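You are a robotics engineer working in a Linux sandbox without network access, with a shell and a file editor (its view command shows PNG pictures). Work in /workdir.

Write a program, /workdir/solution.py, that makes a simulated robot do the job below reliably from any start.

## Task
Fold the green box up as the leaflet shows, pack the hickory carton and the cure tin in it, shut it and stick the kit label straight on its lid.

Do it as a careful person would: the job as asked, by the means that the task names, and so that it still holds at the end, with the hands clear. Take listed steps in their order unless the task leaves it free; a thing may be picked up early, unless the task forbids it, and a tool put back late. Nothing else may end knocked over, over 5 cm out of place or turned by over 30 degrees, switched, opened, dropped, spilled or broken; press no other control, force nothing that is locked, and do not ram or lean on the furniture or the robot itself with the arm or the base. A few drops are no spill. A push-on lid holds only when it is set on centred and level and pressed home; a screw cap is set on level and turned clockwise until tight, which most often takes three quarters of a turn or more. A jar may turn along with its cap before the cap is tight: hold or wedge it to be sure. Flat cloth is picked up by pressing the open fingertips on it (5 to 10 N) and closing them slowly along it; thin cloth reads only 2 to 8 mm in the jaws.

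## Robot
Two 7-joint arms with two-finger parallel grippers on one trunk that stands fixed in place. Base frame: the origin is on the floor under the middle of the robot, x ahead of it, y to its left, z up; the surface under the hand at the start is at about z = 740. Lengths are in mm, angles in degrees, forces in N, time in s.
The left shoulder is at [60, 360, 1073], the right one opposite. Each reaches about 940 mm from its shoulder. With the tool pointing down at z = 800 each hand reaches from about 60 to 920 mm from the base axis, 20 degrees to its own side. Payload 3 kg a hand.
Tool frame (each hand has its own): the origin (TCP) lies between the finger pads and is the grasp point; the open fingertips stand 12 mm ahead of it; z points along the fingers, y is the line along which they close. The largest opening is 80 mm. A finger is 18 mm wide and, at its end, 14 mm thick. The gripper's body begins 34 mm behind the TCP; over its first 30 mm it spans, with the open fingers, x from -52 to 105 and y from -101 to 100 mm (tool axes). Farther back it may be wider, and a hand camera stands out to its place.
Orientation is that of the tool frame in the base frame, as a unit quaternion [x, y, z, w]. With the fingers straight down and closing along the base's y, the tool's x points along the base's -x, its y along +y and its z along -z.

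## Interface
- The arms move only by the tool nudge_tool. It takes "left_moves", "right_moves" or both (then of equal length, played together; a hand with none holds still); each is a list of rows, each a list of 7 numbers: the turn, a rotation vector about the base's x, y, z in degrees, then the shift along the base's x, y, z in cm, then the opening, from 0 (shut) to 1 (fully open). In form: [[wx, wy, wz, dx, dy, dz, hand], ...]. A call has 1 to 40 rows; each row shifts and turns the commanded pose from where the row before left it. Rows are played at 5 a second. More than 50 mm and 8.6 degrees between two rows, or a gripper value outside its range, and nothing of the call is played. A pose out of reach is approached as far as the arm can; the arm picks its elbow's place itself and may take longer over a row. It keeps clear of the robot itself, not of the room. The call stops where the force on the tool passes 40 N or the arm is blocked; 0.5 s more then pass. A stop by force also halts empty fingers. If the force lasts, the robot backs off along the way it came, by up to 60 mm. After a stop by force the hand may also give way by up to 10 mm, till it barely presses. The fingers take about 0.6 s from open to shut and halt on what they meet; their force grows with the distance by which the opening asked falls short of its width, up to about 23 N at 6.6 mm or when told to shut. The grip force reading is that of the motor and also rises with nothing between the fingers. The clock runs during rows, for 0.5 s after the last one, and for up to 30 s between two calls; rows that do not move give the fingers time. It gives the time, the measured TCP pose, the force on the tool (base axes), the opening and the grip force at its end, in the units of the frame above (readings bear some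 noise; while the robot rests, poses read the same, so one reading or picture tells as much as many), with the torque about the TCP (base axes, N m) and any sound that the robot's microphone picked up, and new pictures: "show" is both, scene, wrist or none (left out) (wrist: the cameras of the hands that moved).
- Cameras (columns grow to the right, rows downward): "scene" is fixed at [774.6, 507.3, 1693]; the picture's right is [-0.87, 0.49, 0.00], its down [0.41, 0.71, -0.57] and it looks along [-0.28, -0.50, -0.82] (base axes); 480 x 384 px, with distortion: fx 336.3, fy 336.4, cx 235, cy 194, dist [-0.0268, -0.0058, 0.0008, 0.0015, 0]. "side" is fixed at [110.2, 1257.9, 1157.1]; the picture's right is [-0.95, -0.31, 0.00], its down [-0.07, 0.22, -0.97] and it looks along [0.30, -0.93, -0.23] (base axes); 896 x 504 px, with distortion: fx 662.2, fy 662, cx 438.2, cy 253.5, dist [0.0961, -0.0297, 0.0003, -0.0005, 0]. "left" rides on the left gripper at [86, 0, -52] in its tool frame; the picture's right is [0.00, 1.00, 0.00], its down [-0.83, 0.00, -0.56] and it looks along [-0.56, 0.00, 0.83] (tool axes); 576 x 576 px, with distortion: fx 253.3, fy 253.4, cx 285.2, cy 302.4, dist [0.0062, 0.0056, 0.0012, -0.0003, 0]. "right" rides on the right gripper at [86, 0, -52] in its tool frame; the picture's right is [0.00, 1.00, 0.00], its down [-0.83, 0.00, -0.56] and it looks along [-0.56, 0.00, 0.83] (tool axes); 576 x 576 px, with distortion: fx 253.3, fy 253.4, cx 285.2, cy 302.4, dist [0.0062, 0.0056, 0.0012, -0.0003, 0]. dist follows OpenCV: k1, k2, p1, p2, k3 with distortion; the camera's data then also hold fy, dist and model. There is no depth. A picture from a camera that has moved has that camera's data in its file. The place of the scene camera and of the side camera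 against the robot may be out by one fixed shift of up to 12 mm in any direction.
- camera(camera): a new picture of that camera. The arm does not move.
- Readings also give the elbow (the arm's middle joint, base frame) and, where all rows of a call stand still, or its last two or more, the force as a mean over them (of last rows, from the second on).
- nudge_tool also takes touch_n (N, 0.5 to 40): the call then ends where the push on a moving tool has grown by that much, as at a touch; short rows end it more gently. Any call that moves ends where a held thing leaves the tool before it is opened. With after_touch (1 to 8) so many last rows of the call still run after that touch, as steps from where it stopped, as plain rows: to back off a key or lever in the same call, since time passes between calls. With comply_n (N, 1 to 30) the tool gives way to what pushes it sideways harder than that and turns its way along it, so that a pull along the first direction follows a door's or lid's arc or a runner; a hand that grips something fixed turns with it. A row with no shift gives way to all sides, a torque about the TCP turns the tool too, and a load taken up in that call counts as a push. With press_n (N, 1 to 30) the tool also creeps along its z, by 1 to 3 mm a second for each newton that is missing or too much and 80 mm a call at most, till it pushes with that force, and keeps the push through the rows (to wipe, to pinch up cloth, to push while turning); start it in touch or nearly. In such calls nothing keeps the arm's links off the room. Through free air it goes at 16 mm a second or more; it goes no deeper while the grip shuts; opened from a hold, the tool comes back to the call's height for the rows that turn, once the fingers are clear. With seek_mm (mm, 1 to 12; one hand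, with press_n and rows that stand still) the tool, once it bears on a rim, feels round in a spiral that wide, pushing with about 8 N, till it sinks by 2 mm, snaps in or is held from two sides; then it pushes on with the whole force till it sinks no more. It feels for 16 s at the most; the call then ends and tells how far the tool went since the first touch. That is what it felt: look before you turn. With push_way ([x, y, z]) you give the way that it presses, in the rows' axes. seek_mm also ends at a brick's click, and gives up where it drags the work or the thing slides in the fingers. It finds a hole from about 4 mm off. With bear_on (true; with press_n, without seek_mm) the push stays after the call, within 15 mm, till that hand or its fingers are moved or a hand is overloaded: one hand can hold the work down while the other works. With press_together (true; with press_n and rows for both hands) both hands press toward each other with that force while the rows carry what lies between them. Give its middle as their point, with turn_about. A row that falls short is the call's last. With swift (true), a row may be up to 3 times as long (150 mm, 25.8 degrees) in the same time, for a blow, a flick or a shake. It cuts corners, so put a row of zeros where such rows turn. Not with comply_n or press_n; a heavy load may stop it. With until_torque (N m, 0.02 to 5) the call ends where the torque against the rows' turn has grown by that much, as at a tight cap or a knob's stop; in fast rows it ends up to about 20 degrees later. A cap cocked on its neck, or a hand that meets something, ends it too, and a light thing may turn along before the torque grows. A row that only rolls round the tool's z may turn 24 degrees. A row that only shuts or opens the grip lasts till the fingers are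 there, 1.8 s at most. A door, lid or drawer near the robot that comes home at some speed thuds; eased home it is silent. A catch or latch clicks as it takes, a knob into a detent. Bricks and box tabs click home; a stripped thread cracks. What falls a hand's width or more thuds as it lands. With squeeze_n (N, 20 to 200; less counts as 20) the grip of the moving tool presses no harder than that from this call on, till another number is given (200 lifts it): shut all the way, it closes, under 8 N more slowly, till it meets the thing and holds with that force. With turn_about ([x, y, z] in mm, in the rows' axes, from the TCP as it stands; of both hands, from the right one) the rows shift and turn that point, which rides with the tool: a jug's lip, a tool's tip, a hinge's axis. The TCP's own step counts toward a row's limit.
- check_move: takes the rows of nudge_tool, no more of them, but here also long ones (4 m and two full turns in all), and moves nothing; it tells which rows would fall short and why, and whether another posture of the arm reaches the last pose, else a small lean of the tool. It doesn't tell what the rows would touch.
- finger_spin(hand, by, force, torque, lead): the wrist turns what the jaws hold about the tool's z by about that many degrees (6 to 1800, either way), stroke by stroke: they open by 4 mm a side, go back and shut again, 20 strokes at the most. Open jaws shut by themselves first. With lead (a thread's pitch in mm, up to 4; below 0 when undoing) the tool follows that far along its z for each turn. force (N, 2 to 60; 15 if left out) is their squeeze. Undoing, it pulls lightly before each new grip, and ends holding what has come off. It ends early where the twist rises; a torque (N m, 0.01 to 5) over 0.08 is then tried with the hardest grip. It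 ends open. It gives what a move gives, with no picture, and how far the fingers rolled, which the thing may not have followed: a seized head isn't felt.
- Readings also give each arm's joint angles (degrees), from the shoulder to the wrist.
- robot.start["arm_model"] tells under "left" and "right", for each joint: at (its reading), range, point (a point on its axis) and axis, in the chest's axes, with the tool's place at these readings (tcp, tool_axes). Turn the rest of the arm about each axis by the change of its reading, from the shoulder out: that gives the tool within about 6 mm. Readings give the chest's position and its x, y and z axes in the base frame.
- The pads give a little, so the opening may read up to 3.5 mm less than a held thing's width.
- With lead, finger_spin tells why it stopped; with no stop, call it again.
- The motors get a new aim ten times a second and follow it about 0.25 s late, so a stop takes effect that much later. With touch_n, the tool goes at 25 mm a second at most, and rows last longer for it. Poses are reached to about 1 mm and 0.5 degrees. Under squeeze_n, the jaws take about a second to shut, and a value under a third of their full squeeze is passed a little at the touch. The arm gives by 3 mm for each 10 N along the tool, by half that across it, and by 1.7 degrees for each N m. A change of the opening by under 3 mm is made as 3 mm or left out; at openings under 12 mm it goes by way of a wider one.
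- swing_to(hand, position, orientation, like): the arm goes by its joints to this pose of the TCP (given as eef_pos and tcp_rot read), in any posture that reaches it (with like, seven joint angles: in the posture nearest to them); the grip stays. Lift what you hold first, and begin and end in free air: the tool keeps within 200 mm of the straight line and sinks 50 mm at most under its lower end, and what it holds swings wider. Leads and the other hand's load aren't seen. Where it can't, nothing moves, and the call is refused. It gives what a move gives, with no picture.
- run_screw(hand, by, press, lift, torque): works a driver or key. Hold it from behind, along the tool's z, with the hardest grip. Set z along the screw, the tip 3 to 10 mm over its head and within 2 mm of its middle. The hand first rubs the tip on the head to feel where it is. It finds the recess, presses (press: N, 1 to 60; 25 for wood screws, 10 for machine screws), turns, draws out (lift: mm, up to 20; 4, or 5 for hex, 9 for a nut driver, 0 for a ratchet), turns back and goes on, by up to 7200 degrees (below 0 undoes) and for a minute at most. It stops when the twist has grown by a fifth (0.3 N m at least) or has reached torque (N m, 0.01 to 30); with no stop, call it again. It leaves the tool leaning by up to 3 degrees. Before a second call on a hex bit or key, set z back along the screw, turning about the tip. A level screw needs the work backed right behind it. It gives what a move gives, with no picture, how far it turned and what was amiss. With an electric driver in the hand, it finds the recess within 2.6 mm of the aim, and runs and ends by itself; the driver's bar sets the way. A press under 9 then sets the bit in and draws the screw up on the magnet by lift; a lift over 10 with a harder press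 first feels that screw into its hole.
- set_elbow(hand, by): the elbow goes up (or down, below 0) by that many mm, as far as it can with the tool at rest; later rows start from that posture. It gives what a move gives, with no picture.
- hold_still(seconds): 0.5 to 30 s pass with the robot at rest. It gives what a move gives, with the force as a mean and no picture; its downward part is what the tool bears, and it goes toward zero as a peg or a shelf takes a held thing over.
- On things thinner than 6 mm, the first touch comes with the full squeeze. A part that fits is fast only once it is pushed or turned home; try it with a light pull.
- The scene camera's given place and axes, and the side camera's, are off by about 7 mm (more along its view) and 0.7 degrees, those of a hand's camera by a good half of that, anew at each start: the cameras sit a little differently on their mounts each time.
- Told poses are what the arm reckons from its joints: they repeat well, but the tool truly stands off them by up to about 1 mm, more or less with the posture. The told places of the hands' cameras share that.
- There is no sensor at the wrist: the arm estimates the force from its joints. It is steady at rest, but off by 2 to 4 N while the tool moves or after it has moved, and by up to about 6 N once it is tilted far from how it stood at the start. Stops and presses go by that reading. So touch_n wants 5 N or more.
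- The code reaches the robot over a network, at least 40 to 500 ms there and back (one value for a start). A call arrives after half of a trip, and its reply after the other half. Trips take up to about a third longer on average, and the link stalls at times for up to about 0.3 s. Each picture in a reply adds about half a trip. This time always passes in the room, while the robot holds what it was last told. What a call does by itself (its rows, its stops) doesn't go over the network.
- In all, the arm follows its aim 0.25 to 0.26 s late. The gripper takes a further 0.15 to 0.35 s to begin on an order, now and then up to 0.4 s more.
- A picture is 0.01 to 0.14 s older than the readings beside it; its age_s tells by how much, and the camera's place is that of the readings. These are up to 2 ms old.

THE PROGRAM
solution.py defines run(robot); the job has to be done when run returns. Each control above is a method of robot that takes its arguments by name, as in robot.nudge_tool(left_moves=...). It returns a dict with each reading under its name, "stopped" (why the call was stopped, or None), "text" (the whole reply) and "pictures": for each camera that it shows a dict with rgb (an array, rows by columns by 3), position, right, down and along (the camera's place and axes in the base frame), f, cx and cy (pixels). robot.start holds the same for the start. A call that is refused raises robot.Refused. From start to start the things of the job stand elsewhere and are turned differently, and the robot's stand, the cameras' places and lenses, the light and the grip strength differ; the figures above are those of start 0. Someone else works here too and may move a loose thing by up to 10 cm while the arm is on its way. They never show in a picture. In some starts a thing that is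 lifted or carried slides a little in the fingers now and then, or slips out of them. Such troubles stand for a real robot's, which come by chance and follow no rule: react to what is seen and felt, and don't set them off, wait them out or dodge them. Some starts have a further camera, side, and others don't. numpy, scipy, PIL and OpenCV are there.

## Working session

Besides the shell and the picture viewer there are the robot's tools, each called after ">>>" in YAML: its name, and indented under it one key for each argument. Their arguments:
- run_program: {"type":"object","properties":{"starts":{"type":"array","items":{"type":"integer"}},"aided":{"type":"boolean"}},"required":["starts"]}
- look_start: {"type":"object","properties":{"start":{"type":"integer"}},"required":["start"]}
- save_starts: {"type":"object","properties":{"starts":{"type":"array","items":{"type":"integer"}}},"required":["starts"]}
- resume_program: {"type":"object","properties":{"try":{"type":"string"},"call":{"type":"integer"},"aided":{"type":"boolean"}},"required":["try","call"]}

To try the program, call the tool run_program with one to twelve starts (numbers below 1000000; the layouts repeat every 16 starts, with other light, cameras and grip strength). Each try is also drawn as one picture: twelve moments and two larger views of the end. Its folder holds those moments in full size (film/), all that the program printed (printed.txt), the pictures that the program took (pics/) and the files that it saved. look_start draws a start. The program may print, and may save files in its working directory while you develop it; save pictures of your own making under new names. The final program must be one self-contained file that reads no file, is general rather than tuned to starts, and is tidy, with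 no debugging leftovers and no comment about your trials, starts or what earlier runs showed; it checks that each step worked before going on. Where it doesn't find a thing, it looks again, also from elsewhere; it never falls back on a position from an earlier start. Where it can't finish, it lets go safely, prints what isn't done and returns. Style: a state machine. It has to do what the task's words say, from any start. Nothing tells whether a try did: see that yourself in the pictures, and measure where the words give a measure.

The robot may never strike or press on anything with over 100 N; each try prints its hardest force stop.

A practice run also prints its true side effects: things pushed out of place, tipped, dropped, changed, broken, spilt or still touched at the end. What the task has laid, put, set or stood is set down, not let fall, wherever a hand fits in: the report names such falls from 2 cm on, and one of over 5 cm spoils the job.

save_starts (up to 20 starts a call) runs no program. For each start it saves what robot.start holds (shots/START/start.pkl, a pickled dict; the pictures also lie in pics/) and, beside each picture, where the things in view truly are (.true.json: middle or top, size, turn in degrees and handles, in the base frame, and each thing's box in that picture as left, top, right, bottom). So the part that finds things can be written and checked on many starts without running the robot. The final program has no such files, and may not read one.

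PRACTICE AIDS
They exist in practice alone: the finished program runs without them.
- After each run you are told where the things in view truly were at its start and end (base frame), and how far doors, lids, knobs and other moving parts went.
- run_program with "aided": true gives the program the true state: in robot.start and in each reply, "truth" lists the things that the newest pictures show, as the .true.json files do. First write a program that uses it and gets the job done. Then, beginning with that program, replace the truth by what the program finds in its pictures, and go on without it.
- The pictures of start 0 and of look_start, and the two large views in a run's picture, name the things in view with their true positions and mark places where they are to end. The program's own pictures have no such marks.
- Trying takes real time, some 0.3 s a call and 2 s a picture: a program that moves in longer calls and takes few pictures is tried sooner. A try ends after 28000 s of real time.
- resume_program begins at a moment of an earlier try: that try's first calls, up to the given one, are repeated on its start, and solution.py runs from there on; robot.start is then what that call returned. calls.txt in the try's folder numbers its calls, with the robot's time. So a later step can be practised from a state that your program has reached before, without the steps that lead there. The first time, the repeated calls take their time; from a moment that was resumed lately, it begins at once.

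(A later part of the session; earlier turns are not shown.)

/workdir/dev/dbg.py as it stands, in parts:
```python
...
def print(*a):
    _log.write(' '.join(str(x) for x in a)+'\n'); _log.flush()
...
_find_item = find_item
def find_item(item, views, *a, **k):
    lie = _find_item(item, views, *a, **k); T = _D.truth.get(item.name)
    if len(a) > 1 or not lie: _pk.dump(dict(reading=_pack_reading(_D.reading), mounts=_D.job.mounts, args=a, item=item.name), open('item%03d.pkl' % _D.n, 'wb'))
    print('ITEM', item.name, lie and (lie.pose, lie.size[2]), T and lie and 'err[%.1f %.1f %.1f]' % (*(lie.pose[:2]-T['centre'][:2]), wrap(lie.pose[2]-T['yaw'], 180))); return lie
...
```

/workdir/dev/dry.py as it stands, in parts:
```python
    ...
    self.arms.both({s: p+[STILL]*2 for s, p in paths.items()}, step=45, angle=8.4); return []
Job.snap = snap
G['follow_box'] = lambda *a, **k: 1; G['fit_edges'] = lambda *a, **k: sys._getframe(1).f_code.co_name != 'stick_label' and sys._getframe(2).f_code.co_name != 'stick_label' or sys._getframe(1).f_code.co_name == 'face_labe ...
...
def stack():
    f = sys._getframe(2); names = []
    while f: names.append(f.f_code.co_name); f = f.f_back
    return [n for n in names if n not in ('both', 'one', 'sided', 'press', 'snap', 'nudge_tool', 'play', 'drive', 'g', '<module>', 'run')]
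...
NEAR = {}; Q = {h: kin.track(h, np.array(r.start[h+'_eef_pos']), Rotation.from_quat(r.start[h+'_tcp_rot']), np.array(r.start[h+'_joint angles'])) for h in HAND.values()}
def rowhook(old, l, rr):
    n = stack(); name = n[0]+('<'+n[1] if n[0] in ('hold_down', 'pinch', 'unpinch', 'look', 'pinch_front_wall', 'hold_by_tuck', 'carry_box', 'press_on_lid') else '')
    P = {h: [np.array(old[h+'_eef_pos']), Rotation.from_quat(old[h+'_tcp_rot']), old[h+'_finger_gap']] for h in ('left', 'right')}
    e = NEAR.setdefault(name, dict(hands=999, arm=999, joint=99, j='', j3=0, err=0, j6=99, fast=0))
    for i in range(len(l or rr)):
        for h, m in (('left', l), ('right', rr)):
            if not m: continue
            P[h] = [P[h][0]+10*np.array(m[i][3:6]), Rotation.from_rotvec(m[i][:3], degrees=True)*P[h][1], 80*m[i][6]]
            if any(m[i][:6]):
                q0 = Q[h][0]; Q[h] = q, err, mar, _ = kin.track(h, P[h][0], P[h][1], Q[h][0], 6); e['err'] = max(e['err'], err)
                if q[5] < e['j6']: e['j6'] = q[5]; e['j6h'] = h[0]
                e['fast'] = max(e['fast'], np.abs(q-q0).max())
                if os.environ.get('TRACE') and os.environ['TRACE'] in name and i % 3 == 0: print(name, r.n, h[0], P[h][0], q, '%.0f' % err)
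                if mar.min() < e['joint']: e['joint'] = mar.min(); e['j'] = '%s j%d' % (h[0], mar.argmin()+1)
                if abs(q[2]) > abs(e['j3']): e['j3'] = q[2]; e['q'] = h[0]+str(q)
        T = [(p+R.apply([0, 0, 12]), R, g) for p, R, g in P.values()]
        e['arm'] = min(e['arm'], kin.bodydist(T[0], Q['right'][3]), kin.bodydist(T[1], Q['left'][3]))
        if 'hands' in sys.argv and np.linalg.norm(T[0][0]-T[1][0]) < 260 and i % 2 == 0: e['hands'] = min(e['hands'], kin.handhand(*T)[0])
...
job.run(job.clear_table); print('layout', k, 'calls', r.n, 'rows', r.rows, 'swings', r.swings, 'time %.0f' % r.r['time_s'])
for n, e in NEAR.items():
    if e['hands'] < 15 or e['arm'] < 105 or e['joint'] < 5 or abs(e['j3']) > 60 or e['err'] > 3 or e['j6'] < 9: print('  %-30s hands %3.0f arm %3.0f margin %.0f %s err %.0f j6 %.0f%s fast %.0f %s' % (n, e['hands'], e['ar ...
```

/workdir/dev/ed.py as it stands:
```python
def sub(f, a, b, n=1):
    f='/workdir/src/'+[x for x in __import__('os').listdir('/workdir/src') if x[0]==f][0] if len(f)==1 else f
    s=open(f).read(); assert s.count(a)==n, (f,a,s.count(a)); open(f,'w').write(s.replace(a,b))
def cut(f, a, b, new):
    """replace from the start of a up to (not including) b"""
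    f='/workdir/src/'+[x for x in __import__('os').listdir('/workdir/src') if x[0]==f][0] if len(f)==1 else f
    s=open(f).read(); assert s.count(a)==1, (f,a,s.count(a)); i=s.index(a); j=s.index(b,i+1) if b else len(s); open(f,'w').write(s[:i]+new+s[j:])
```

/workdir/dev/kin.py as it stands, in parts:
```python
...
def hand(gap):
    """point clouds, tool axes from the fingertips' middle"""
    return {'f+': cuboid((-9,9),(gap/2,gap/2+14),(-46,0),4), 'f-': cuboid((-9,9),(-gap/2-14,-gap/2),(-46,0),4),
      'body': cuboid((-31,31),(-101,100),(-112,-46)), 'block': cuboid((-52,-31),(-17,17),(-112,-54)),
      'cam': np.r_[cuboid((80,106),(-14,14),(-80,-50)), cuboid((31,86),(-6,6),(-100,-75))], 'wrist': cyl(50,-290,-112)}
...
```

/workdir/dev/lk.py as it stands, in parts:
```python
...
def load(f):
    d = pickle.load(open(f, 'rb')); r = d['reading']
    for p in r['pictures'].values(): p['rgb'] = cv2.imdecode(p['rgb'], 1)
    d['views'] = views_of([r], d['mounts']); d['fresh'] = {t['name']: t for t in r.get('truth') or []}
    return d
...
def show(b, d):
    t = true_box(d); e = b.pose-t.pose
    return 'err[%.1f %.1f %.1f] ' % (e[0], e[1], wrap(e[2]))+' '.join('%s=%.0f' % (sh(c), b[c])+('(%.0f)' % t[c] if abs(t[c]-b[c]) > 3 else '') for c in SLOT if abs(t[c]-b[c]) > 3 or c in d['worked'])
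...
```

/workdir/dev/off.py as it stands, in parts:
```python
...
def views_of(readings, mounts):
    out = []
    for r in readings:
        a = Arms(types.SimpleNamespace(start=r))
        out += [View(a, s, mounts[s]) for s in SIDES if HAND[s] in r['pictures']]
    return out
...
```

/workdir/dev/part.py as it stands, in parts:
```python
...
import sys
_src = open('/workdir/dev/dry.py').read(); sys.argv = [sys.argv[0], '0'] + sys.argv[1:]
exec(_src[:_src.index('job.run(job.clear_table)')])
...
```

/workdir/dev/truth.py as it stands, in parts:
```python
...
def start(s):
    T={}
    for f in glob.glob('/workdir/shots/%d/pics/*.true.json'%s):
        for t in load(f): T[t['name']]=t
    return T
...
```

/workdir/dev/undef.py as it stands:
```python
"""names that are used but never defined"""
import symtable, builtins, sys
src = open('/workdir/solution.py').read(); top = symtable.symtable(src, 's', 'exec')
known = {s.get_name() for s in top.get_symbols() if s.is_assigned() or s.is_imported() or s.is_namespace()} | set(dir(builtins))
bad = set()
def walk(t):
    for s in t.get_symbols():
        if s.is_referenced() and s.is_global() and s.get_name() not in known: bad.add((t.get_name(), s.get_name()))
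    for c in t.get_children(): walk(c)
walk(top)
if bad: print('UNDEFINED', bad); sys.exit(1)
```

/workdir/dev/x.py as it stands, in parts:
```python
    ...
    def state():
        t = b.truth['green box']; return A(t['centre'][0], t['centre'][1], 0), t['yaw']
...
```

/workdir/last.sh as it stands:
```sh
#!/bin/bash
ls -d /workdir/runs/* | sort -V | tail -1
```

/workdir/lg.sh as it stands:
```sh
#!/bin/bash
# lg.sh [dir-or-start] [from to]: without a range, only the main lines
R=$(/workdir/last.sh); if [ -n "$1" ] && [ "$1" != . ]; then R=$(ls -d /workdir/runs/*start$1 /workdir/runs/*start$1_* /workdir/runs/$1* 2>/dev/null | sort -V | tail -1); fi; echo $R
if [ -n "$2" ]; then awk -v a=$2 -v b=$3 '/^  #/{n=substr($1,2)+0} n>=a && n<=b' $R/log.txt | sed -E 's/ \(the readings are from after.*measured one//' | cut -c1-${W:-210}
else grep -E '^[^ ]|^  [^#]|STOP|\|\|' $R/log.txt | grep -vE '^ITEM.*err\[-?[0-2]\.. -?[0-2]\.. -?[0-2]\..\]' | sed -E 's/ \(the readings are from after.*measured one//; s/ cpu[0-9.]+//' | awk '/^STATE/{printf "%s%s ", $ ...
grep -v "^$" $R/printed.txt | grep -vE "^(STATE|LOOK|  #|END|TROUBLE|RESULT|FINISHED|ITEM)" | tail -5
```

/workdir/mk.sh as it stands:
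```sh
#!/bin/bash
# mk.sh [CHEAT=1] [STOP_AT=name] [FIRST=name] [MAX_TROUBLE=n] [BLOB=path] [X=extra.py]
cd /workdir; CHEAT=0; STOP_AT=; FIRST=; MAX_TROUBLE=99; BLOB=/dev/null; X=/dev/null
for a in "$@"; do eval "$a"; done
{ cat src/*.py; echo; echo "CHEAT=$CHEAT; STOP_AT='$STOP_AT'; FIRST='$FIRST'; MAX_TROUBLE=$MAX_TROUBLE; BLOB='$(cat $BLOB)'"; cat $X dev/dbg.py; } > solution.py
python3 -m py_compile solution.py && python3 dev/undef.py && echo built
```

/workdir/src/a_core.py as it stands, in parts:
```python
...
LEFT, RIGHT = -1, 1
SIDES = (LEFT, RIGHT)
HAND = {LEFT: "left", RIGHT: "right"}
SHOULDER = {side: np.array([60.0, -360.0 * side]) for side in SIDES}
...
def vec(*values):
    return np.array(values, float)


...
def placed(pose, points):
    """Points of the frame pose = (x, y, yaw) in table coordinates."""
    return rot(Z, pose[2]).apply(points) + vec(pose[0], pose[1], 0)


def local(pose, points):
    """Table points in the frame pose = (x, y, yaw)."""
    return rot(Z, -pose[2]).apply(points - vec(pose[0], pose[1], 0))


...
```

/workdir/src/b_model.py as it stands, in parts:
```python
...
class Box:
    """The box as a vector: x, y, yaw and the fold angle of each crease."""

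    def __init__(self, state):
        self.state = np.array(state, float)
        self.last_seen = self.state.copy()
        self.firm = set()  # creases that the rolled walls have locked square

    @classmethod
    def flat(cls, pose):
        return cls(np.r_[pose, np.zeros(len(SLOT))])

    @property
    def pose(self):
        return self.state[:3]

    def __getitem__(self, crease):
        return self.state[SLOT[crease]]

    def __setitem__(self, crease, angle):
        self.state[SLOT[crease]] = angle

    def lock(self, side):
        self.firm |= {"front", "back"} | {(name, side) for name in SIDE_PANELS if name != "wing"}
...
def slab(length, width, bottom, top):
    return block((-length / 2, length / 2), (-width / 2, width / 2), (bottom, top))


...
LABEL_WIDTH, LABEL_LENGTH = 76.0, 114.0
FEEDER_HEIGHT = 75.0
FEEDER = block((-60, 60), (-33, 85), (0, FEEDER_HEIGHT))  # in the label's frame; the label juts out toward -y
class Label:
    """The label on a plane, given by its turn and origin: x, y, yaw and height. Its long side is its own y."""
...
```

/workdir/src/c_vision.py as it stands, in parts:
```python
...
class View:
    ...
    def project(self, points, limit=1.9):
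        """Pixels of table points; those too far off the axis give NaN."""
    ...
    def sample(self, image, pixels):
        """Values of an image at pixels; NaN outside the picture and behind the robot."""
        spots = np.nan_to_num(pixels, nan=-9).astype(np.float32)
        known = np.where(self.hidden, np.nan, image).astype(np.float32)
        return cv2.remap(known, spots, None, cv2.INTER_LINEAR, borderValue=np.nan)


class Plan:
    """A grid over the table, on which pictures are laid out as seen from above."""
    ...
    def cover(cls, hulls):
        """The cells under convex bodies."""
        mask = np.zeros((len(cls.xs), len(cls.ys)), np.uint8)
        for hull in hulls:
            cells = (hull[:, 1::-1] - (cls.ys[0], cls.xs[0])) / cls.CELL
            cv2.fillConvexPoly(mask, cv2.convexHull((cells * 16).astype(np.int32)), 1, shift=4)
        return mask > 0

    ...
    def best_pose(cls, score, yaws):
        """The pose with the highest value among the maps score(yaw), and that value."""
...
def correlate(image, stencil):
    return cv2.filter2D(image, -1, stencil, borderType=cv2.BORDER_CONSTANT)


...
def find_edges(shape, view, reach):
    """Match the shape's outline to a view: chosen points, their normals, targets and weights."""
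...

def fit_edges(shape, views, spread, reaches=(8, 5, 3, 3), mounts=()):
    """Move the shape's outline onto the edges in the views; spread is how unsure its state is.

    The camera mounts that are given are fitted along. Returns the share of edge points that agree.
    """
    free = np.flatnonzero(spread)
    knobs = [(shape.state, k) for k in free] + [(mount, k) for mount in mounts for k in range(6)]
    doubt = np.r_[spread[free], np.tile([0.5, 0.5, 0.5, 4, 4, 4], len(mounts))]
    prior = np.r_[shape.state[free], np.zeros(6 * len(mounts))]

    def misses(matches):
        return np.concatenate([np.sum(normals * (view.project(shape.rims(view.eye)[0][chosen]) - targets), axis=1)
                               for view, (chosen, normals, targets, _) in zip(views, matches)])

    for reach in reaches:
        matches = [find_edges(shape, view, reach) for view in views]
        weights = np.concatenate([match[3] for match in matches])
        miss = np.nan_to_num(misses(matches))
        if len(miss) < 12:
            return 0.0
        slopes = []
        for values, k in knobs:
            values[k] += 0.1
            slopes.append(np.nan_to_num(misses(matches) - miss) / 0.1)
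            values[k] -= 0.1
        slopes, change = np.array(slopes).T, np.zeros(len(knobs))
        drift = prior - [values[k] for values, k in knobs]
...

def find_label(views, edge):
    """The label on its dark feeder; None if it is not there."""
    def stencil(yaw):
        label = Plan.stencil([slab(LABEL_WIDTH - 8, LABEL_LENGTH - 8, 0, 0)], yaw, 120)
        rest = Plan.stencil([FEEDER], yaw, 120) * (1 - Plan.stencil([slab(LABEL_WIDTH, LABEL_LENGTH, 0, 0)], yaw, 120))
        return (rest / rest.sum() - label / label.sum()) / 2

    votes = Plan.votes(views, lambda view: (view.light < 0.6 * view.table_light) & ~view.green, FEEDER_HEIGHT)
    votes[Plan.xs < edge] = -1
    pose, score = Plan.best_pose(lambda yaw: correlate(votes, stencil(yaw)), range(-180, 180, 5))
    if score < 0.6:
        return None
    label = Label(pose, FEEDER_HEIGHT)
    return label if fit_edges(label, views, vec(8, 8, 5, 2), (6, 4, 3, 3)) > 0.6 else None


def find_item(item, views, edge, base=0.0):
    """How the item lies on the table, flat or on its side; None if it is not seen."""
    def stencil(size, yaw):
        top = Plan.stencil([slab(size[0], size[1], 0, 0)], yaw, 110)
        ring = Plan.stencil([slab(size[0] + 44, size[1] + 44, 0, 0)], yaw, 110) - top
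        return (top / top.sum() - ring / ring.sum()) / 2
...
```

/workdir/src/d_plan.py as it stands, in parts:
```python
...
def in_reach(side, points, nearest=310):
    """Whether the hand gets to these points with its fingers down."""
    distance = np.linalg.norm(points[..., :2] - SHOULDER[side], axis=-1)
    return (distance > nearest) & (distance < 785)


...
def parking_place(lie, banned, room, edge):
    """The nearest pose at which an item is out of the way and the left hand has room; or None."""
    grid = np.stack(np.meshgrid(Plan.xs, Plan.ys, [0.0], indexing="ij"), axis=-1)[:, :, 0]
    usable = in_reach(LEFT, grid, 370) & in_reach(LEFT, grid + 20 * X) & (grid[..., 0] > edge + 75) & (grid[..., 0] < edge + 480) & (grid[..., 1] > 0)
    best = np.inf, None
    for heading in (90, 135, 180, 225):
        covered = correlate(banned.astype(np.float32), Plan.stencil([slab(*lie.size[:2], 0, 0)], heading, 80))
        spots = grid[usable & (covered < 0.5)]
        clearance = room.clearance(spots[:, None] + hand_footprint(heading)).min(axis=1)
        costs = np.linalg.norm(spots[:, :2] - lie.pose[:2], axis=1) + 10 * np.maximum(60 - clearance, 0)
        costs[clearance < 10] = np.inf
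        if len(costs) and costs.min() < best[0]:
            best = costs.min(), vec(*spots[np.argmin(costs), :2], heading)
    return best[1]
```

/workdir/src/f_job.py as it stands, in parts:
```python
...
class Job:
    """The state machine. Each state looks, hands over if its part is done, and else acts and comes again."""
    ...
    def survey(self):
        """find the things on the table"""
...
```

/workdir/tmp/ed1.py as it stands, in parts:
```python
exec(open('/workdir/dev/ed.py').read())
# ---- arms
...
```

View /workdir/tmp/a.png

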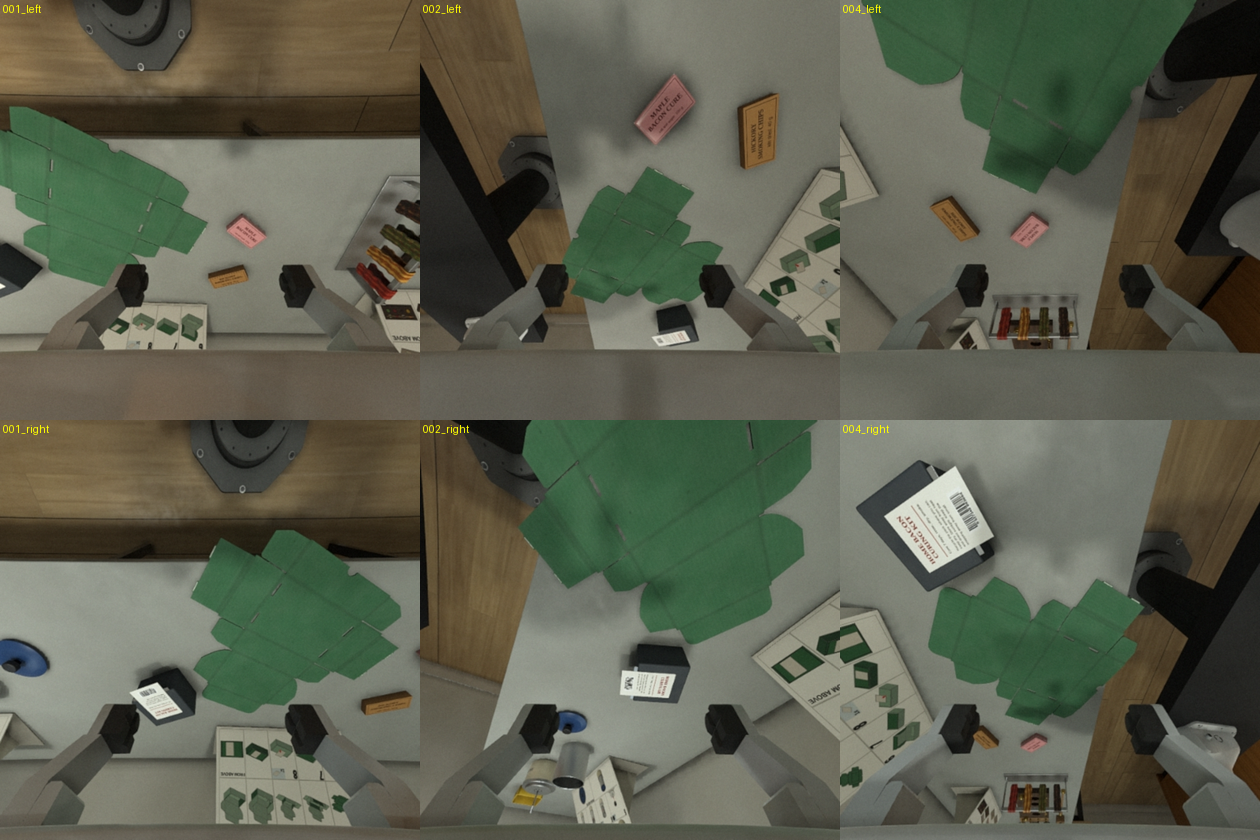

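```bash
cd /workdir; cat > dev/sv.py <<'EOF'
"""survey views of a run, rebuilt from its pics"""
exec(open('/workdir/dev/off.py').read())
import json, os, zlib, base64, re
REF = pickle.load(open('/workdir/runs/078_start12/survey.pkl', 'rb'))[1:]
def survey_of(run):
    ns = sorted({f[:3] for f in os.listdir(run+'/pics') if f.endswith('right.png')})[1:4]; rs = []
    for n, ref in zip(ns, REF):
        r = dict(ref); r['pictures'] = {}
        for h in ('left', 'right'):
            p = json.load(open(f'{run}/pics/{n}_{h}.json')); p['rgb'] = cv2.imread(f'{run}/pics/{n}_{h}.png')[..., ::-1].copy(); r['pictures'][h] = p
        rs.append(r)
    f = sorted(glob.glob(run+'/state00[1-9].bin'))[0]
    d = pickle.loads(zlib.decompress(base64.b64decode(open(f).read())))
    return views_of(rs, d['mounts']), d
def surveys():
    out = {}
    for f in sorted(glob.glob('/workdir/runs/*/state004.bin')):
        run = os.path.dirname(f); out[int(re.search(r'start(\d+)', run)[1])] = run
    return out
LAB = {0:(393,-383,-61),1:(603,-306,-118),2:(327,-272,-113),3:(498,-247,-116),4:(553,-361,-128),5:(367,-332,-78),6:(519,-405,-93),7:(486,-283,-123),8:(685,-276,-65),9:(452,-319,-111),10:(633,-425,-74),11:(452,-461,-85),12:(699,-276,-54),13:(673,-256,-63),14:(566,-254,-58),15:(573,-451,-89)}
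EOF
cat > tmp/t1.py <<'EOF'
exec(open('/workdir/dev/sv.py').read())
def stencil(yaw):
    label = Plan.stencil([slab(LABEL_WIDTH - 8, LABEL_LENGTH - 8, 0, 0)], yaw, 120)
    rest = Plan.stencil([FEEDER], yaw, 120) * (1 - Plan.stencil([slab(LABEL_WIDTH, LABEL_LENGTH, 0, 0)], yaw, 120))
    return (rest / rest.sum() - label / label.sum()) / 2
for k, run in surveys().items():
    views, d = survey_of(run)
    votes = Plan.votes(views, lambda view: (view.light < 0.6 * view.table_light) & ~view.green, FEEDER_HEIGHT)
    votes[Plan.xs < d['edge']] = -1; out = []
    for _ in range(3):
        pose, score = Plan.best_pose(lambda yaw: correlate(votes, stencil(yaw)), range(-180, 180, 5))
        l = Label(pose, FEEDER_HEIGHT); q = fit_edges(l, views, vec(8, 8, 5, 2), (6, 4, 3, 3))
        n = sum(len(find_edges(l, v, 3)[0]) for v in views)
        out.append('%s s%.2f q%.2f n%d' % (l.state.round(), score, q, n))
        votes[Plan.cover([placed(pose, slab(200, 200, 0, 0))])] = 0
    print(k, k % 16, LAB[k % 16], *out)
EOF
python3 tmp/t1.py
```

```text
13 13 (673, -256, -63) [ 673. -255.  -63.   76.] s0.74 q1.00 n253 [1062. -664. -178.   75.] s0.61 q0.81 n27 [612. 707.  -2.  75.] s0.58 q0.70 n53
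12 12 (699, -276, -54) [ 699. -275.  -54.   77.] s0.75 q1.00 n234 [500. 769.  -0.  75.] s0.63 q1.00 n31 [1066. -316.    1.   75.] s0.52 q1.00 n38
2 2 (327, -272, -113) [ 328. -270. -114.   76.] s0.76 q1.00 n246 [816. 812.  -1.  75.] s0.60 q0.55 n62 [487. 661.   2.  75.] s0.58 q0.72 n52
112 0 (393, -383, -61) [ 393. -382.  -61.   76.] s0.74 q1.00 n173 [390. 861.  90.  76.] s0.64 q0.77 n47 [847. 807.  -3.  75.] s0.60 q0.50 n50
114 2 (327, -272, -113) [ 327. -270. -113.   76.] s0.76 q1.00 n259 [483. 668.   1.  75.] s0.60 q0.67 n56 [334. 600.  -0.  75.] s0.56 q0.76 n25
117 5 (367, -332, -78) [ 367. -331.  -78.   76.] s0.76 q1.00 n212 [ 399.  855. -105.   76.] s0.58 q0.67 n24 [ 723. -761. -135.   75.] s0.57 q0.27 n23
124 12 (699, -276, -54) [ 699. -275.  -54.   76.] s0.75 q1.00 n242 [491. 840.  -0.  75.] s0.57 q0.88 n32 [491. 684.  -0.  75.] s0.55 q0.90 n31
0 0 (393, -383, -61) [ 392. -382.  -61.   76.] s0.70 q1.00 n159 [ 400.  857. -105.   75.] s0.58 q0.70 n27 [ 723. -761. -135.   75.] s0.57 q0.28 n25
11 11 (452, -461, -85) [ 453. -461.  -86.   75.] s0.61 q1.00 n78 [697. 856.  90.  75.] s0.58 q0.91 n23 [ 719. -765. -135.   75.] s0.57 q0.29 n24
5 5 (367, -332, -78) [ 368. -332.  -78.   76.] s0.69 q1.00 n187 [349. 701.  14.  75.] s0.68 q0.89 n56 [395. 859.  90.  76.] s0.64 q1.00 n47
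128 0 (393, -383, -61) [ 394. -382.  -61.   76.] s0.75 q1.00 n159 [373. 604.   3.  75.] s0.62 q0.69 n64 [852. 768.  -3.  75.] s0.62 q0.63 n38
130 2 (327, -272, -113) [ 328. -272. -113.   76.] s0.81 q0.98 n268 [805. 812.  -0.  75.] s0.60 q0.44 n64 [480. 665.   1.  75.] s0.58 q0.68 n48
133 5 (367, -332, -78) [ 368. -332.  -78.   76.] s0.74 q1.00 n203 [ 727. -761. -135.   75.] s0.57 q0.32 n25 [393. 859. -90.  76.] s0.56 q1.00 n24
140 12 (699, -276, -54) [ 699. -276.  -54.   77.] s0.76 q1.00 n224 [504. 768.  -1.  75.] s0.61 q1.00 n29 [1074. -296.    0.   75.] s0.51 q1.00 n28
144 0 (393, -383, -61) [ 394. -380.  -61.   76.] s0.78 q1.00 n201 [ 347.  710. -166.   75.] s0.60 q1.00 n35 [ 726. -765.  -90.   75.] s0.58 q0.29 n24
146 2 (327, -272, -113) [ 328. -271. -113.   76.] s0.82 q1.00 n267 [480. 667.   0.  75.] s0.59 q0.66 n53 [ 693. -760.  -90.   75.] s0.55 q0.28 n25
149 5 (367, -332, -78) [ 368. -330.  -78.   75.] s0.82 q1.00 n232 [394. 851. -98.  75.] s0.56 q0.73 n29 [ 723. -764.  -90.   75.] s0.56 q0.25 n24
163 3 (498, -247, -116) [ 497. -247. -116.   76.] s0.73 q1.00 n276 [328. 594.  10.  75.] s0.65 q0.67 n60 [ 666. -760.  -90.   75.] s0.57 q0.28 n24
164 4 (553, -361, -128) [ 553. -360. -128.   76.] s0.71 q1.00 n226 [449. 663.   1.  75.] s0.67 q0.77 n105 [751. 620. -49.  75.] s0.59 q0.73 n65
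166 6 (519, -405, -93) [ 518. -405.  -93.   76.] s0.72 q1.00 n137 [1066. -708. -177.   75.] s0.60 q0.88 n24 [481. 856. -90.  75.] s0.56 q1.00 n19
167 7 (486, -283, -123) [ 485. -282. -123.   76.] s0.65 q1.00 n232 [888. 840.  -2.  75.] s0.59 q0.69 n35 [ 640. -714. -179.   75.] s0.51 q0.87 n15
168 8 (685, -276, -65) [453. 717.   0.  75.] s0.74 q0.68 n75 [ 684. -275.  -65.   76.] s0.67 q1.00 n216 [472. 862.  91.  75.] s0.65 q1.00 n23
169 9 (452, -319, -111) [ 452. -319. -111.   77.] s0.72 q1.00 n205 [401. 642.   9.  75.] s0.65 q0.69 n63 [280. 856. -90.  75.] s0.59 q0.00 n45
```

```bash
cd /workdir; cat > tmp/p.py <<'EOF'
exec(open('/workdir/dev/ed.py').read())
cut('c', 'def find_label(views, edge):', 'def find_item(', '''def find_label(views, edge):
    """The label on its dark feeder, on the right of the table and within reach; None if it is not there."""
    def stencil(yaw):
        label = Plan.stencil([slab(LABEL_WIDTH - 8, LABEL_LENGTH - 8, 0, 0)], yaw, 120)
        rest = Plan.stencil([FEEDER], yaw, 120) * (1 - Plan.stencil([slab(LABEL_WIDTH, LABEL_LENGTH, 0, 0)], yaw, 120))
        return (rest / rest.sum() - label / label.sum()) / 2

    votes = Plan.votes(views, lambda view: (view.light < 0.6 * view.table_light) & ~view.green, FEEDER_HEIGHT)
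    votes[Plan.xs < edge] = -1
    grid = Plan.grid(0)
    possible = (grid[..., 1] < -60) & (np.linalg.norm(grid[..., :2] - SHOULDER[RIGHT], axis=-1) < 860)
    for _ in range(3):
        pose, score = Plan.best_pose(lambda yaw: correlate(votes, stencil(yaw)) * possible, range(-180, 180, 5))
        label = Label(pose, FEEDER_HEIGHT)
        if score > 0.5 and fit_edges(label, views, vec(8, 8, 5, 2), (6, 4, 3, 3), least=45) > 0.8:
            return label
        possible &= ~Plan.cover([placed(pose, slab(100, 100, 0, 0))])
    return None


''')
sub('c', '''    @classmethod
    def layers(cls, views, feature, height):
        grid = np.stack(np.meshgrid(cls.xs, cls.ys, [height], indexing="ij"), axis=-1)[:, :, 0]
        return np.array([view.sample(feature(view), view.project(grid)) for view in views])
''', '''    @classmethod
    def grid(cls, height):
        return np.stack(np.meshgrid(cls.xs, cls.ys, [float(height)], indexing="ij"), axis=-1)[:, :, 0]

    @classmethod
    def layers(cls, views, feature, height):
        return np.array([view.sample(feature(view), view.project(cls.grid(height))) for view in views])
''')
sub('c', 'reaches=(8, 5, 3, 3), mounts=()):', 'reaches=(8, 5, 3, 3), mounts=(), least=12):')
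sub('c', 'if len(miss) < 12:', 'if len(miss) < least:')
sub('c', 'The camera mounts that are given are fitted along. Returns the share of edge points that agree.', 'The camera mounts that are given are fitted along. Returns the share of edge points that agree,\n    or 0 where fewer than least of them show.')
sub('d', '''    grid = np.stack(np.meshgrid(Plan.xs, Plan.ys, [0.0], indexing="ij"), axis=-1)[:, :, 0]
    usable = in_reach(LEFT, grid, 370) & in_reach(LEFT, grid + 20 * X) & (grid[..., 0] > edge + 75) & (grid[..., 0] < edge + 480) & (grid[..., 1] > 0)
''', '''    grid = Plan.grid(0)
    usable = in_reach(LEFT, grid, 370) & in_reach(LEFT, grid + 20 * X) & (grid[..., 1] > 0)
    usable &= (grid[..., 0] > edge + 75) & (grid[..., 0] < edge + 480)
''')
EOF
python3 tmp/p.py; cat > tmp/t1.py <<'EOF'
exec(open('/workdir/dev/sv.py').read())
for k, run in surveys().items():
    views, d = survey_of(run); l = find_label(views, d['edge'])
    print(k, k % 16, l and (l.pose - LAB[k % 16]).round(1), end='; ')
EOF
python3 tmp/t1.py; sed -n 1,111p dev/kin.py | grep -n "def " 
```

```text
13 13 [-0.1  0.6 -0.4]; 12 12 [0.2 0.9 0.5]; 2 2 [ 0.7  1.9 -0.6]; 112 0 [-0.2  1.4 -0.2]; 114 2 [-0.3  1.8 -0.3]; 117 5 [-0.3  1.1 -0.1]; 124 12 [-0.4  0.6  0.4]; 0 0 [-0.5  0.5 -0.2]; 11 11 [ 0.6  0.2 -0.6]; 5 5 [ 1.2 -0.3  0. ]; 128 0 [ 0.5  1.2 -0.4]; 130 2 [ 0.6  0.1 -0.2]; 133 5 [ 0.7 -0.2  0.3]; 140 12 [0.1 0.1 0.4]; 144 0 [ 0.9  2.6 -0.3]; 146 2 [ 0.7  0.6 -0.3]; 149 5 [1.1 1.9 0. ]; 163 3 [-0.7  0.4 -0.3]; 164 4 [0.1 0.8 0. ]; 166 6 [-1.  -0.3  0.3]; 167 7 [-0.7  0.6 -0.1]; 168 8 [-0.7  0.6 -0.3]; 169 9 [0.4 0.4 0.2]; 7:def frame(z, x):
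9:def rot(axis, deg): return Rot.from_rotvec(unit(axis)*deg, degrees=True)
13:def rod(a, t):
15:def fk(h, q):
21:def ik(h, p, R, q0=None, n=60):
36:def cuboid(x, y, z, s=6):
41:def cyl(r, z0, z1):
43:def hand(gap):
61:def panels(ang):
67:def pdist(P, poly):
73:def clear(tip, R, gap, ang, lim=12, skip=()):
83:def handhand(a, b):
87:def reach(h, path, x, y, yaw):
95:def track(h, p, R, q, n=4):
105:def armdist(a, b):
109:def bodydist(T, c):
```

```bash
cd /workdir; sed -n 34,60p dev/kin.py; sed -n 83,111p dev/kin.py; ls shots | tr '\n' ' '; ls shots/7 shots/7/pics; python3 - <<'EOF'
import json
for t in json.load(open('/workdir/shots/7/pics/000_scene.true.json')): 
    if not t['name'].startswith('green box '): print(t)
EOF
tail -25 runs/118_start167/printed.txt | cut -c1-300
```

```text
    mar = np.minimum(q-lim[:,0], lim[:,1]-q); mar[3] = min(q[3]-27, 174-q[3])
    return q, err, mar, pts
def cuboid(x, y, z, s=6):
    g = [np.linspace(a, b, max(2, int((b-a)/s)+1)) for a, b in (x, y, z)]
    P = np.stack(np.meshgrid(*g, indexing='ij'), -1); m = np.zeros(P.shape[:3], bool)
    m[[0,-1]] = 1; m[:,[0,-1]] = 1; m[:,:,[0,-1]] = 1
    return P[m]
def cyl(r, z0, z1):
    return A([[r*np.cos(a), r*np.sin(a), z] for a in np.linspace(0, 2*np.pi, 40) for z in np.arange(z0, z1, 8)])
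def hand(gap):
    """point clouds, tool axes from the fingertips' middle"""
    return {'f+': cuboid((-9,9),(gap/2,gap/2+14),(-46,0),4), 'f-': cuboid((-9,9),(-gap/2-14,-gap/2),(-46,0),4),
      'body': cuboid((-31,31),(-101,100),(-112,-46)), 'block': cuboid((-52,-31),(-17,17),(-112,-54)),
      'cam': np.r_[cuboid((80,106),(-14,14),(-80,-50)), cuboid((31,86),(-6,6),(-100,-75))], 'wrist': cyl(50,-290,-112)}
PAN = {'floor': (None, None, None, [(-108,-66.6),(108,-66.6),(108,66.6),(-108,66.6)]),
 'F': ('floor', (0,-66.6), -X, [(-105,-66.6),(105,-66.6),(105,-131.6),(-105,-131.6)]),
 'B': ('floor', (0,66.6), X, [(-105,66.6),(105,66.6),(105,131.6),(-105,131.6)]),
 'lid': ('B', (0,131.6), X, [(-97,131.6),(97,131.6),(97,261),(-97,261)]),
 'tuck': ('lid', (0,261), X, [(-95,261),(95,261),(95,300),(80,320),(-80,320),(-95,300)])}
for s, n in ((-1,'L'),(1,'R')):
    m = lambda P: [(s*u, v) for u, v in P]
    PAN[n+'O'] = ('floor', (s*108.2,0), -s*Y, m([(108.2,-68),(173.3,-68),(173.3,68),(108.2,68)]))
    PAN[n+'T'] = (n+'O', (s*173.3,0), -s*Y, m([(173.3,-66),(180.1,-66),(180.1,66),(173.3,66)]))
    PAN[n+'I'] = (n+'T', (s*180.1,0), -s*Y, m([(180.1,-64),(243,-61),(243,61),(180.1,64)]))
    PAN[n+'Fe'] = ('F', (s*105,0), -s*Y, m([(105,-70),(168,-70),(168,-118),(156,-128),(105,-130)]))
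    PAN[n+'Be'] = ('B', (s*105,0), -s*Y, m([(105,70),(168,70),(168,118),(156,128),(105,130)]))
    PAN[n+'w'] = ('lid', (s*97,0), -s*Y, m([(97,133),(120,141),(143,164),(154,190),(154,235),(97,255)]))
def handhand(a, b):
    from scipy.spatial import cKDTree
    P, Q = [R.apply(np.vstack(list(hand(g).values())))+t for t, R, g in (a, b)]
    return cKDTree(P).query(Q)[0].min(), np.linalg.norm(a[0]-a[1].apply([0,0,219])-b[0]+b[1].apply([0,0,219]))
def reach(h, path, x, y, yaw):
    """worst error and joint margin over a path of (tip, R) in the box frame"""
    B = rot(Z, yaw); q = None; worst = (99, 0); E = 0; zmin = 999
    for w in path:
        tip, R = w[:2]
        q, err, mar, pts = ik(h, B.apply(tip-R.apply([0,0,12]))+A(x,y,740), B*R, q, 80 if q is None else 25)
        E = max(E, err); worst = min(worst, (mar.min(), mar.argmin()+1)); zmin = min(zmin, pts[4,2]-740)
    return 'err%.0f m%.0f(j%d) wz%.0f' % (E, *worst, zmin)
def track(h, p, R, q, n=4):
    lim = A(M[h]['range']); Rm = R.as_matrix()
    for k in range(n):
        t, Q, ax, pts = fk(h, q)
        e = np.r_[(p-t)/300, Rot.from_matrix(Rm@Q.T).as_rotvec()]
        if np.abs(e).max() < 2e-3: break
        J = np.vstack([np.cross(ax, t-pts).T/300, ax.T])
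        dq = J.T@np.linalg.solve(J@J.T+2e-3*np.eye(6), e); q = np.clip(q+np.degrees(dq), lim[:,0], lim[:,1])
    t, Q, ax, pts = fk(h, q); mar = np.minimum(q-lim[:,0], lim[:,1]-q); mar[3] = min(q[3]-27, 174-q[3])
    return q, np.linalg.norm(p-t)+3*np.degrees(Rot.from_matrix(Rm@Q.T).magnitude()), mar, np.vstack([pts[[3, 5, 6]], t-Q[:,2]*45])
def armdist(a, b):
    t = np.linspace(0, 1, 10)[:, None]; P, Q = [np.vstack([c[i]+t*(c[i+1]-c[i]) for i in range(3)]) for c in (a, b)]
    D = np.linalg.norm(P[:,None]-Q[None], axis=-1); i, j = np.unravel_index(D.argmin(), D.shape); return D.min(), i/10, j/10
_BODY = A([(x, y, z) for x in (-31, 31) for y in (-100, -50, 0, 50, 100) for z in (-112, -46)])
def bodydist(T, c):
    t = np.linspace(0, 1, 12)[:, None]; P = np.vstack([c[i]+t*(c[i+1]-c[i]) for i in range(2)])
    return np.linalg.norm(P[:,None]-(T[1].apply(_BODY)+T[0])[None], axis=-1).min()
0 1 10 11 12 13 14 15 16 17 18 19 2 20 21 22 23 24 25 26 27 28 29 3 30 31 32 4 45 5 6 61 7 77 8 9 shots/7:
pics
start.pkl

shots/7/pics:
000_left.json
000_left.png
000_left.true.json
000_right.json
000_right.png
000_right.true.json
000_scene.json
000_scene.png
000_scene.true.json
000_side.json
000_side.png
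000_side.true.jsonTraceback (most recent call last):
  File "<stdin>", line 3, in <module>
TypeError: string indices must be integers, not 'str'
```

```bash
cd /workdir; python3 - <<'EOF'
import json
d=json.load(open('/workdir/shots/7/pics/000_scene.true.json')); print(d.keys())
for k,v in d.items():
    if isinstance(v,list):
        for t in v:
            if isinstance(t,dict) and not t['name'].startswith('green box '): print(t)
    else: print(k, str(v)[:200])
EOF
cat runs/118_start167/printed.txt | tail | cut -c1-300; ./lg.sh 118_start167 60 92
```

```text
dict_keys(['time_s', 'things'])
time_s 0.0
{'name': 'green box', 'centre': [492.0, 143.0, 742.0], 'size': [216.0, 133.0, 3.0], 'yaw': -93.0, 'tilt': 0, 'foot_top_z': [740.0, 743.0], 'box': [168, 180, 231, 243]}
{'name': 'hickory carton', 'centre': [733.0, 451.0, 750.0], 'size': [110.0, 52.0, 21.0], 'yaw': -71.0, 'tilt': 0, 'foot_top_z': [740.0, 761.0], 'box': [222, 126, 244, 143]}
{'name': 'cure tin', 'centre': [520.0, 408.0, 752.0], 'size': [90.0, 54.0, 21.0], 'yaw': -25.0, 'tilt': 3, 'foot_top_z': [740.0, 765.0], 'box': [168, 144, 197, 158]}
{'name': 'kit label', 'centre': [486.0, -283.0, 815.0], 'size': [76.0, 114.0, 0.0], 'yaw': -123.0, 'tilt': 0, 'foot_top_z': [814.0, 816.0], 'box': [219, 307, 283, 354]}
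/workdir/runs/118_start167
  #60 crease_back_wall:1153 t=145 | r[60.7 56.4 167.9] F[2 -4 3] g3.0 ## F=51 B=68 lid=5 Rfe=-23 box[1 50] y1 tilt74
  #61 crease_back_wall:1154 t=147 | r[60.5 -25.7 131.5] F[2 1 -0] g3.0 ## F=61 B=34 lid=5 Rfe=-23 box[0 17] y1 tilt39
  #62 crease_back_wall:1155 t=149 | l[-219.2 206.9 158.6] F[1 -0 -1] g79.9 ## F=62 B=33 Lfe=-25 Rfe=-23 box[1 19] y1 tilt38
  #63 crease_back_wall:1156 t=151 | r[60.1 -66.8 43.0] F[1 -0 0] g3.0 J[-12 29 11 103 15 50 -102][35 30 12 128 6 16 -51] ## F=90 B=25 Lfe=-25 Rfe=-23 box[-1 -1] y1
  #64 unpinch:1049 t=155 | r[217.8 -102.1 131.7] F[2 1 1] g45.1 ## F=86 lid=5 Rfe=-23 box[-1 -1] y1
  #65 fold_back_wall:1170 t=160 | l[-18.7 315.0 158.7] F[1 -1 0] g0.0 | r[222.7 0.4 130.5] F[0 -0 0] g79.9 ## lid=5 Rfe=-23 box[-1 -1] y1
  #66 hold_down:1034 t=161 | r[222.3 0.5 21.9] F[-1 1 1] g79.9 STOP: stopped in row 3 (right hand): the force on the tool passed its limit at 40 N J[15 49 2 71 -6 51 20][19 28 11 135 22 13 -84] ## lid=5 Rfe=-23
TROUBLE raise_back stopped in row 3 (right hand): the force on the tool passed its limit at 40 N
raise_back: stopped in row 3 (right hand): the force on the tool passed its limit at 40 N
  #67 let_go:1498 t=165 | l[809.9 143.7 299.3] F[-1 -1 -1] g24.0 ## F=86 B=25 Rfe=-23 box[503 123] y-89
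  #68 let_go:1498 t=169 | r[505.8 -111.0 300.4] F[1 -1 1] g79.9 ## lid=5 Rfe=-23 box[503 123] y-89
STATE raise_back #68 t=169
  #69 snap:1508 t=173 | l[-250.4 20.1 360.5] F[2 -0 0] g79.9 | r[249.2 20.3 359.4] F[0 -1 1] g79.9 ## Lfe=-25 Rfe=-23 box[-1 -1] y1
LOOK #69 q=0.92 [504 123 -89] cpu0.9 err[0.7 0.3 -0.3] F=86 B=24 lid=5 Lfe=-25 Rfe=-24
  #70 fold_back_wall:1170 t=179 | l[-19.5 312.3 161.2] F[1 -1 -1] g0.0 | r[222.5 -0.7 129.4] F[2 -0 0] g79.9 ## lid=5 Rfe=-23 box[0 -1] y0
  #71 hold_down:1034 t=180 | r[221.4 -0.3 16.8] F[-2 2 8] g79.9 J[7 49 14 72 -17 52 26][21 29 10 134 21 13 -83] ## lid=5 Rfe=-23 box[0 -1] y0
  #72 hold_down:1035 t=181 | r[224.9 -0.6 16.3] F[8 -1 -1] g79.9 TOUCH J[7 49 14 72 -17 52 26][23 28 7 134 20 14 -80] ## lid=5 Rfe=-23 box[0 -1] y0
  #73 hold_down:1037 t=183 | r[220.4 -0.5 5.8] F[-3 -1 4] g79.9 J[7 49 14 72 -17 52 26][21 30 10 134 22 12 -83] ## lid=5 Rfe=-23 box[0 -1] y0
  #74 fold_back_wall:1173 t=184 | l[-20.1 312.2 161.9] F[0 0 -1] g0.0 STOP: stopped in row 1 (right hand): the force on the tool passed its limit at 40 N ## lid=5 Rfe=-23 box[0 -1] y0
TROUBLE raise_back stopped in row 1 (right hand): the force on the tool passed its limit at 40 N
raise_back: stopped in row 1 (right hand): the force on the tool passed its limit at 40 N
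  #75 let_go:1498 t=187 | l[806.9 146.8 299.7] F[-0 0 -0] g24.0 ## F=86 B=25 Rfe=-23 box[503 123] y-89
  #76 let_go:1498 t=192 | r[505.6 -106.0 299.6] F[-0 -1 -0] g79.9 ## lid=5 Rfe=-23 box[503 123] y-89
STATE raise_back #76 t=192
  #77 snap:1508 t=195 | l[-250.3 19.6 359.1] F[1 -1 -1] g79.9 | r[251.2 19.6 359.8] F[1 0 2] g79.9 ## Lfe=-25 Rfe=-23 box[0 -1] y1
LOOK #77 q=0.93 [504 123 -89] cpu0.7 err[0.6 0.1 -0.3] F=86 B=24 lid=6 Lfe=-25 Rfe=-24
  #78 fold_back_wall:1170 t=201 | l[-20.1 312.6 162.7] F[2 -1 0] g0.0 | r[221.1 -0.4 130.1] F[1 -1 0] g79.9 ## lid=5 Rfe=-23 box[0 -1] y0
  #79 hold_down:1034 t=203 | r[221.8 1.3 19.0] F[0 -0 1] g79.9 STOP: stopped in row 3 (right hand): the force on the tool passed its limit at 40 N J[-2 51 27 72 -29 53 31][22 28 9 134 27 14 -88] ## lid=5 Rfe=-2
TROUBLE raise_back stopped in row 3 (right hand): the force on the tool passed its limit at 40 N
raise_back: stopped in row 3 (right hand): the force on the tool passed its limit at 40 N
  #80 let_go:1498 t=207 | l[806.9 147.1 299.5] F[-1 -1 0] g24.0 ## F=86 B=25 Rfe=-23 box[503 123] y-89
  #81 let_go:1498 t=211 | r[507.5 -109.4 300.6] F[-0 -0 -0] g79.9 ## lid=5 Rfe=-23 box[503 123] y-89
STATE raise_back #81 t=211
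  #82 snap:1508 t=215 | l[-249.8 20.5 360.8] F[1 -1 -0] g79.7 | r[250.2 20.7 359.6] F[1 1 1] g79.9 ## Lfe=-25 Rfe=-23 box[0 -1] y1
LOOK #82 q=0.91 [504 123 -89] cpu0.7 err[0.8 0.1 -0.3] F=86 B=24 lid=6 Lfe=-25 Rfe=-24
  #83 swing_to (array([-10, 10, 8, 128, 0, 50, -115]), array([-9, -14, -1, 129, 21, 70, -107]))
  #84 fold_back_wall:1170 t=222 | l[-19.7 312.2 160.0] F[0 -1 1] g0.0 | r[222.2 -0.4 129.8] F[2 -1 2] g79.9 ## lid=5 Rfe=-23 box[0 -1] y0
  #85 hold_down:1034 t=224 | r[221.1 0.4 13.7] F[-2 0 2] g79.9 J[7 49 13 72 -16 51 25][23 29 8 133 28 14 -88] ## lid=5 Rfe=-23 box[0 -1] y0
  #86 hold_down:1035 t=226 | r[221.4 0.4 7.6] F[-2 0 2] g79.9 TOUCH J[7 49 13 72 -16 51 25][23 30 8 133 28 14 -88] ## lid=5 Rfe=-23 box[0 -1] y0
  #87 hold_down:1037 t=227 | r[221.2 1.3 4.7] F[0 -5 20] g79.7 J[7 49 13 72 -16 51 25][22 31 8 133 28 12 -89] ## lid=5 Rfe=-23 box[0 0] y0
  #88 fold_back_wall:1173 t=229 | l[-22.5 302.0 89.8] F[-2 9 5] g0.0 ## lid=6 Rfe=-23 box[0 -4] y1
  #89 fold_back_wall:1174 t=234 | l[-19.7 -132.3 93.0] F[-0 1 1] g0.0 ## F=86 lid=27 tk=2 Lfe=-25 Rfe=-23 Rbe=-2 box[0 -4] y1
  #90 fold_back_wall:1175 t=238 | l[-19.7 240.1 269.9] F[1 -1 -1] g0.0 ## F=86 lid=10 Rfe=-23 box[0 -3] y1
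  #91 fold_back_wall:1176 t=240 | r[231.2 -0.8 112.0] F[1 -0 0] g79.9 ## F=86 lid=10 Rfe=-23 box[0 -3] y1
STATE raise_back #91 t=240
  #92 snap:1508 t=244 | l[-250.1 19.4 360.0] F[1 -1 0] g79.9 | r[250.2 19.7 360.4] F[1 -1 0] g79.9 ## lid=10 Lfe=-25 Rfe=-23 box[0 -3] y2
LOOK #92 q=0.76 [501 123 -89] cpu0.7 err[-0.2 -0.1 -0.6] F=86 B=65 lid=10 Lfe=-25 Rfe=-24
STATE fold_ears #92 t=244
```

View /workdir/shots/7/pics/000_side.png

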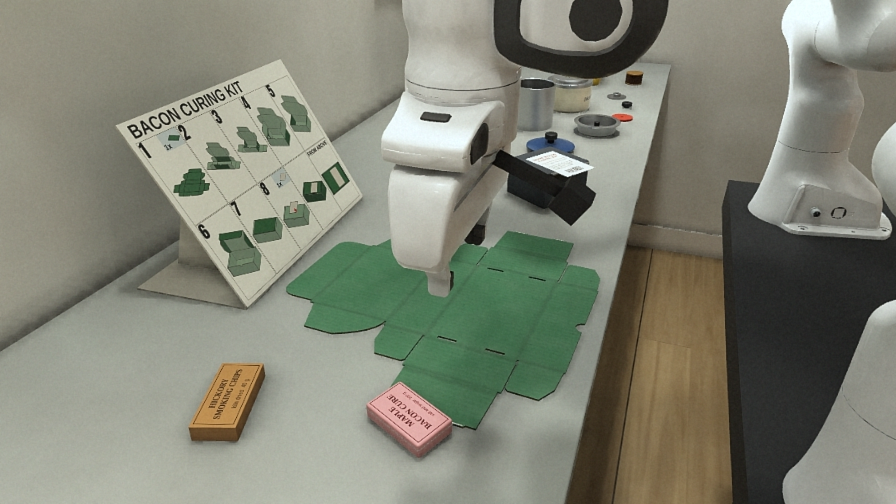

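```bash
cd /workdir; python3 - <<'EOF'
s=open('dev/dry.py').read()
s=s.replace("fast=0))","fast=0, feed=999, room=999))")
s=s.replace("        e['arm'] = min(","""        for side, t in zip(SIDES, T):
            if t[0][2] > 740+330: continue
            for part, C in kin.hand(t[2]).items():
                W = t[1].apply(C[::3])+t[0]-[0, 0, 740]; L = local(job.label.pose, W)
                dist = min(np.linalg.norm(np.maximum(np.maximum(lo-L, L-hi), 0), axis=1).min() for lo, hi in ((FEEDER.min(0), FEEDER.max(0)), (vec(-38, -57, 70), vec(38, 0, 77))))
                if dist < e['feed'] and 'peel' not in name: e['feed'] = dist; e['fp'] = HAND[side][0]+' '+part
        e['arm'] = min(""")
s=s.replace("for n, e in NEAR.items():\n","for n, e in NEAR.items():\n    if e['feed'] < 35: print('  %-30s FEEDER %.0f %s' % (n, e['feed'], e['fp']))\n    if 'f' in sys.argv: continue\n")
s=s.replace("Job.snap = snap","Job.snap = snap; Job.label_on_lid = lambda self: self.visits[self.press_label] > 0")
open('dev/dry.py','w').write(s)
EOF
./mk.sh STOP_AT=clear_table
```

```text
built
```

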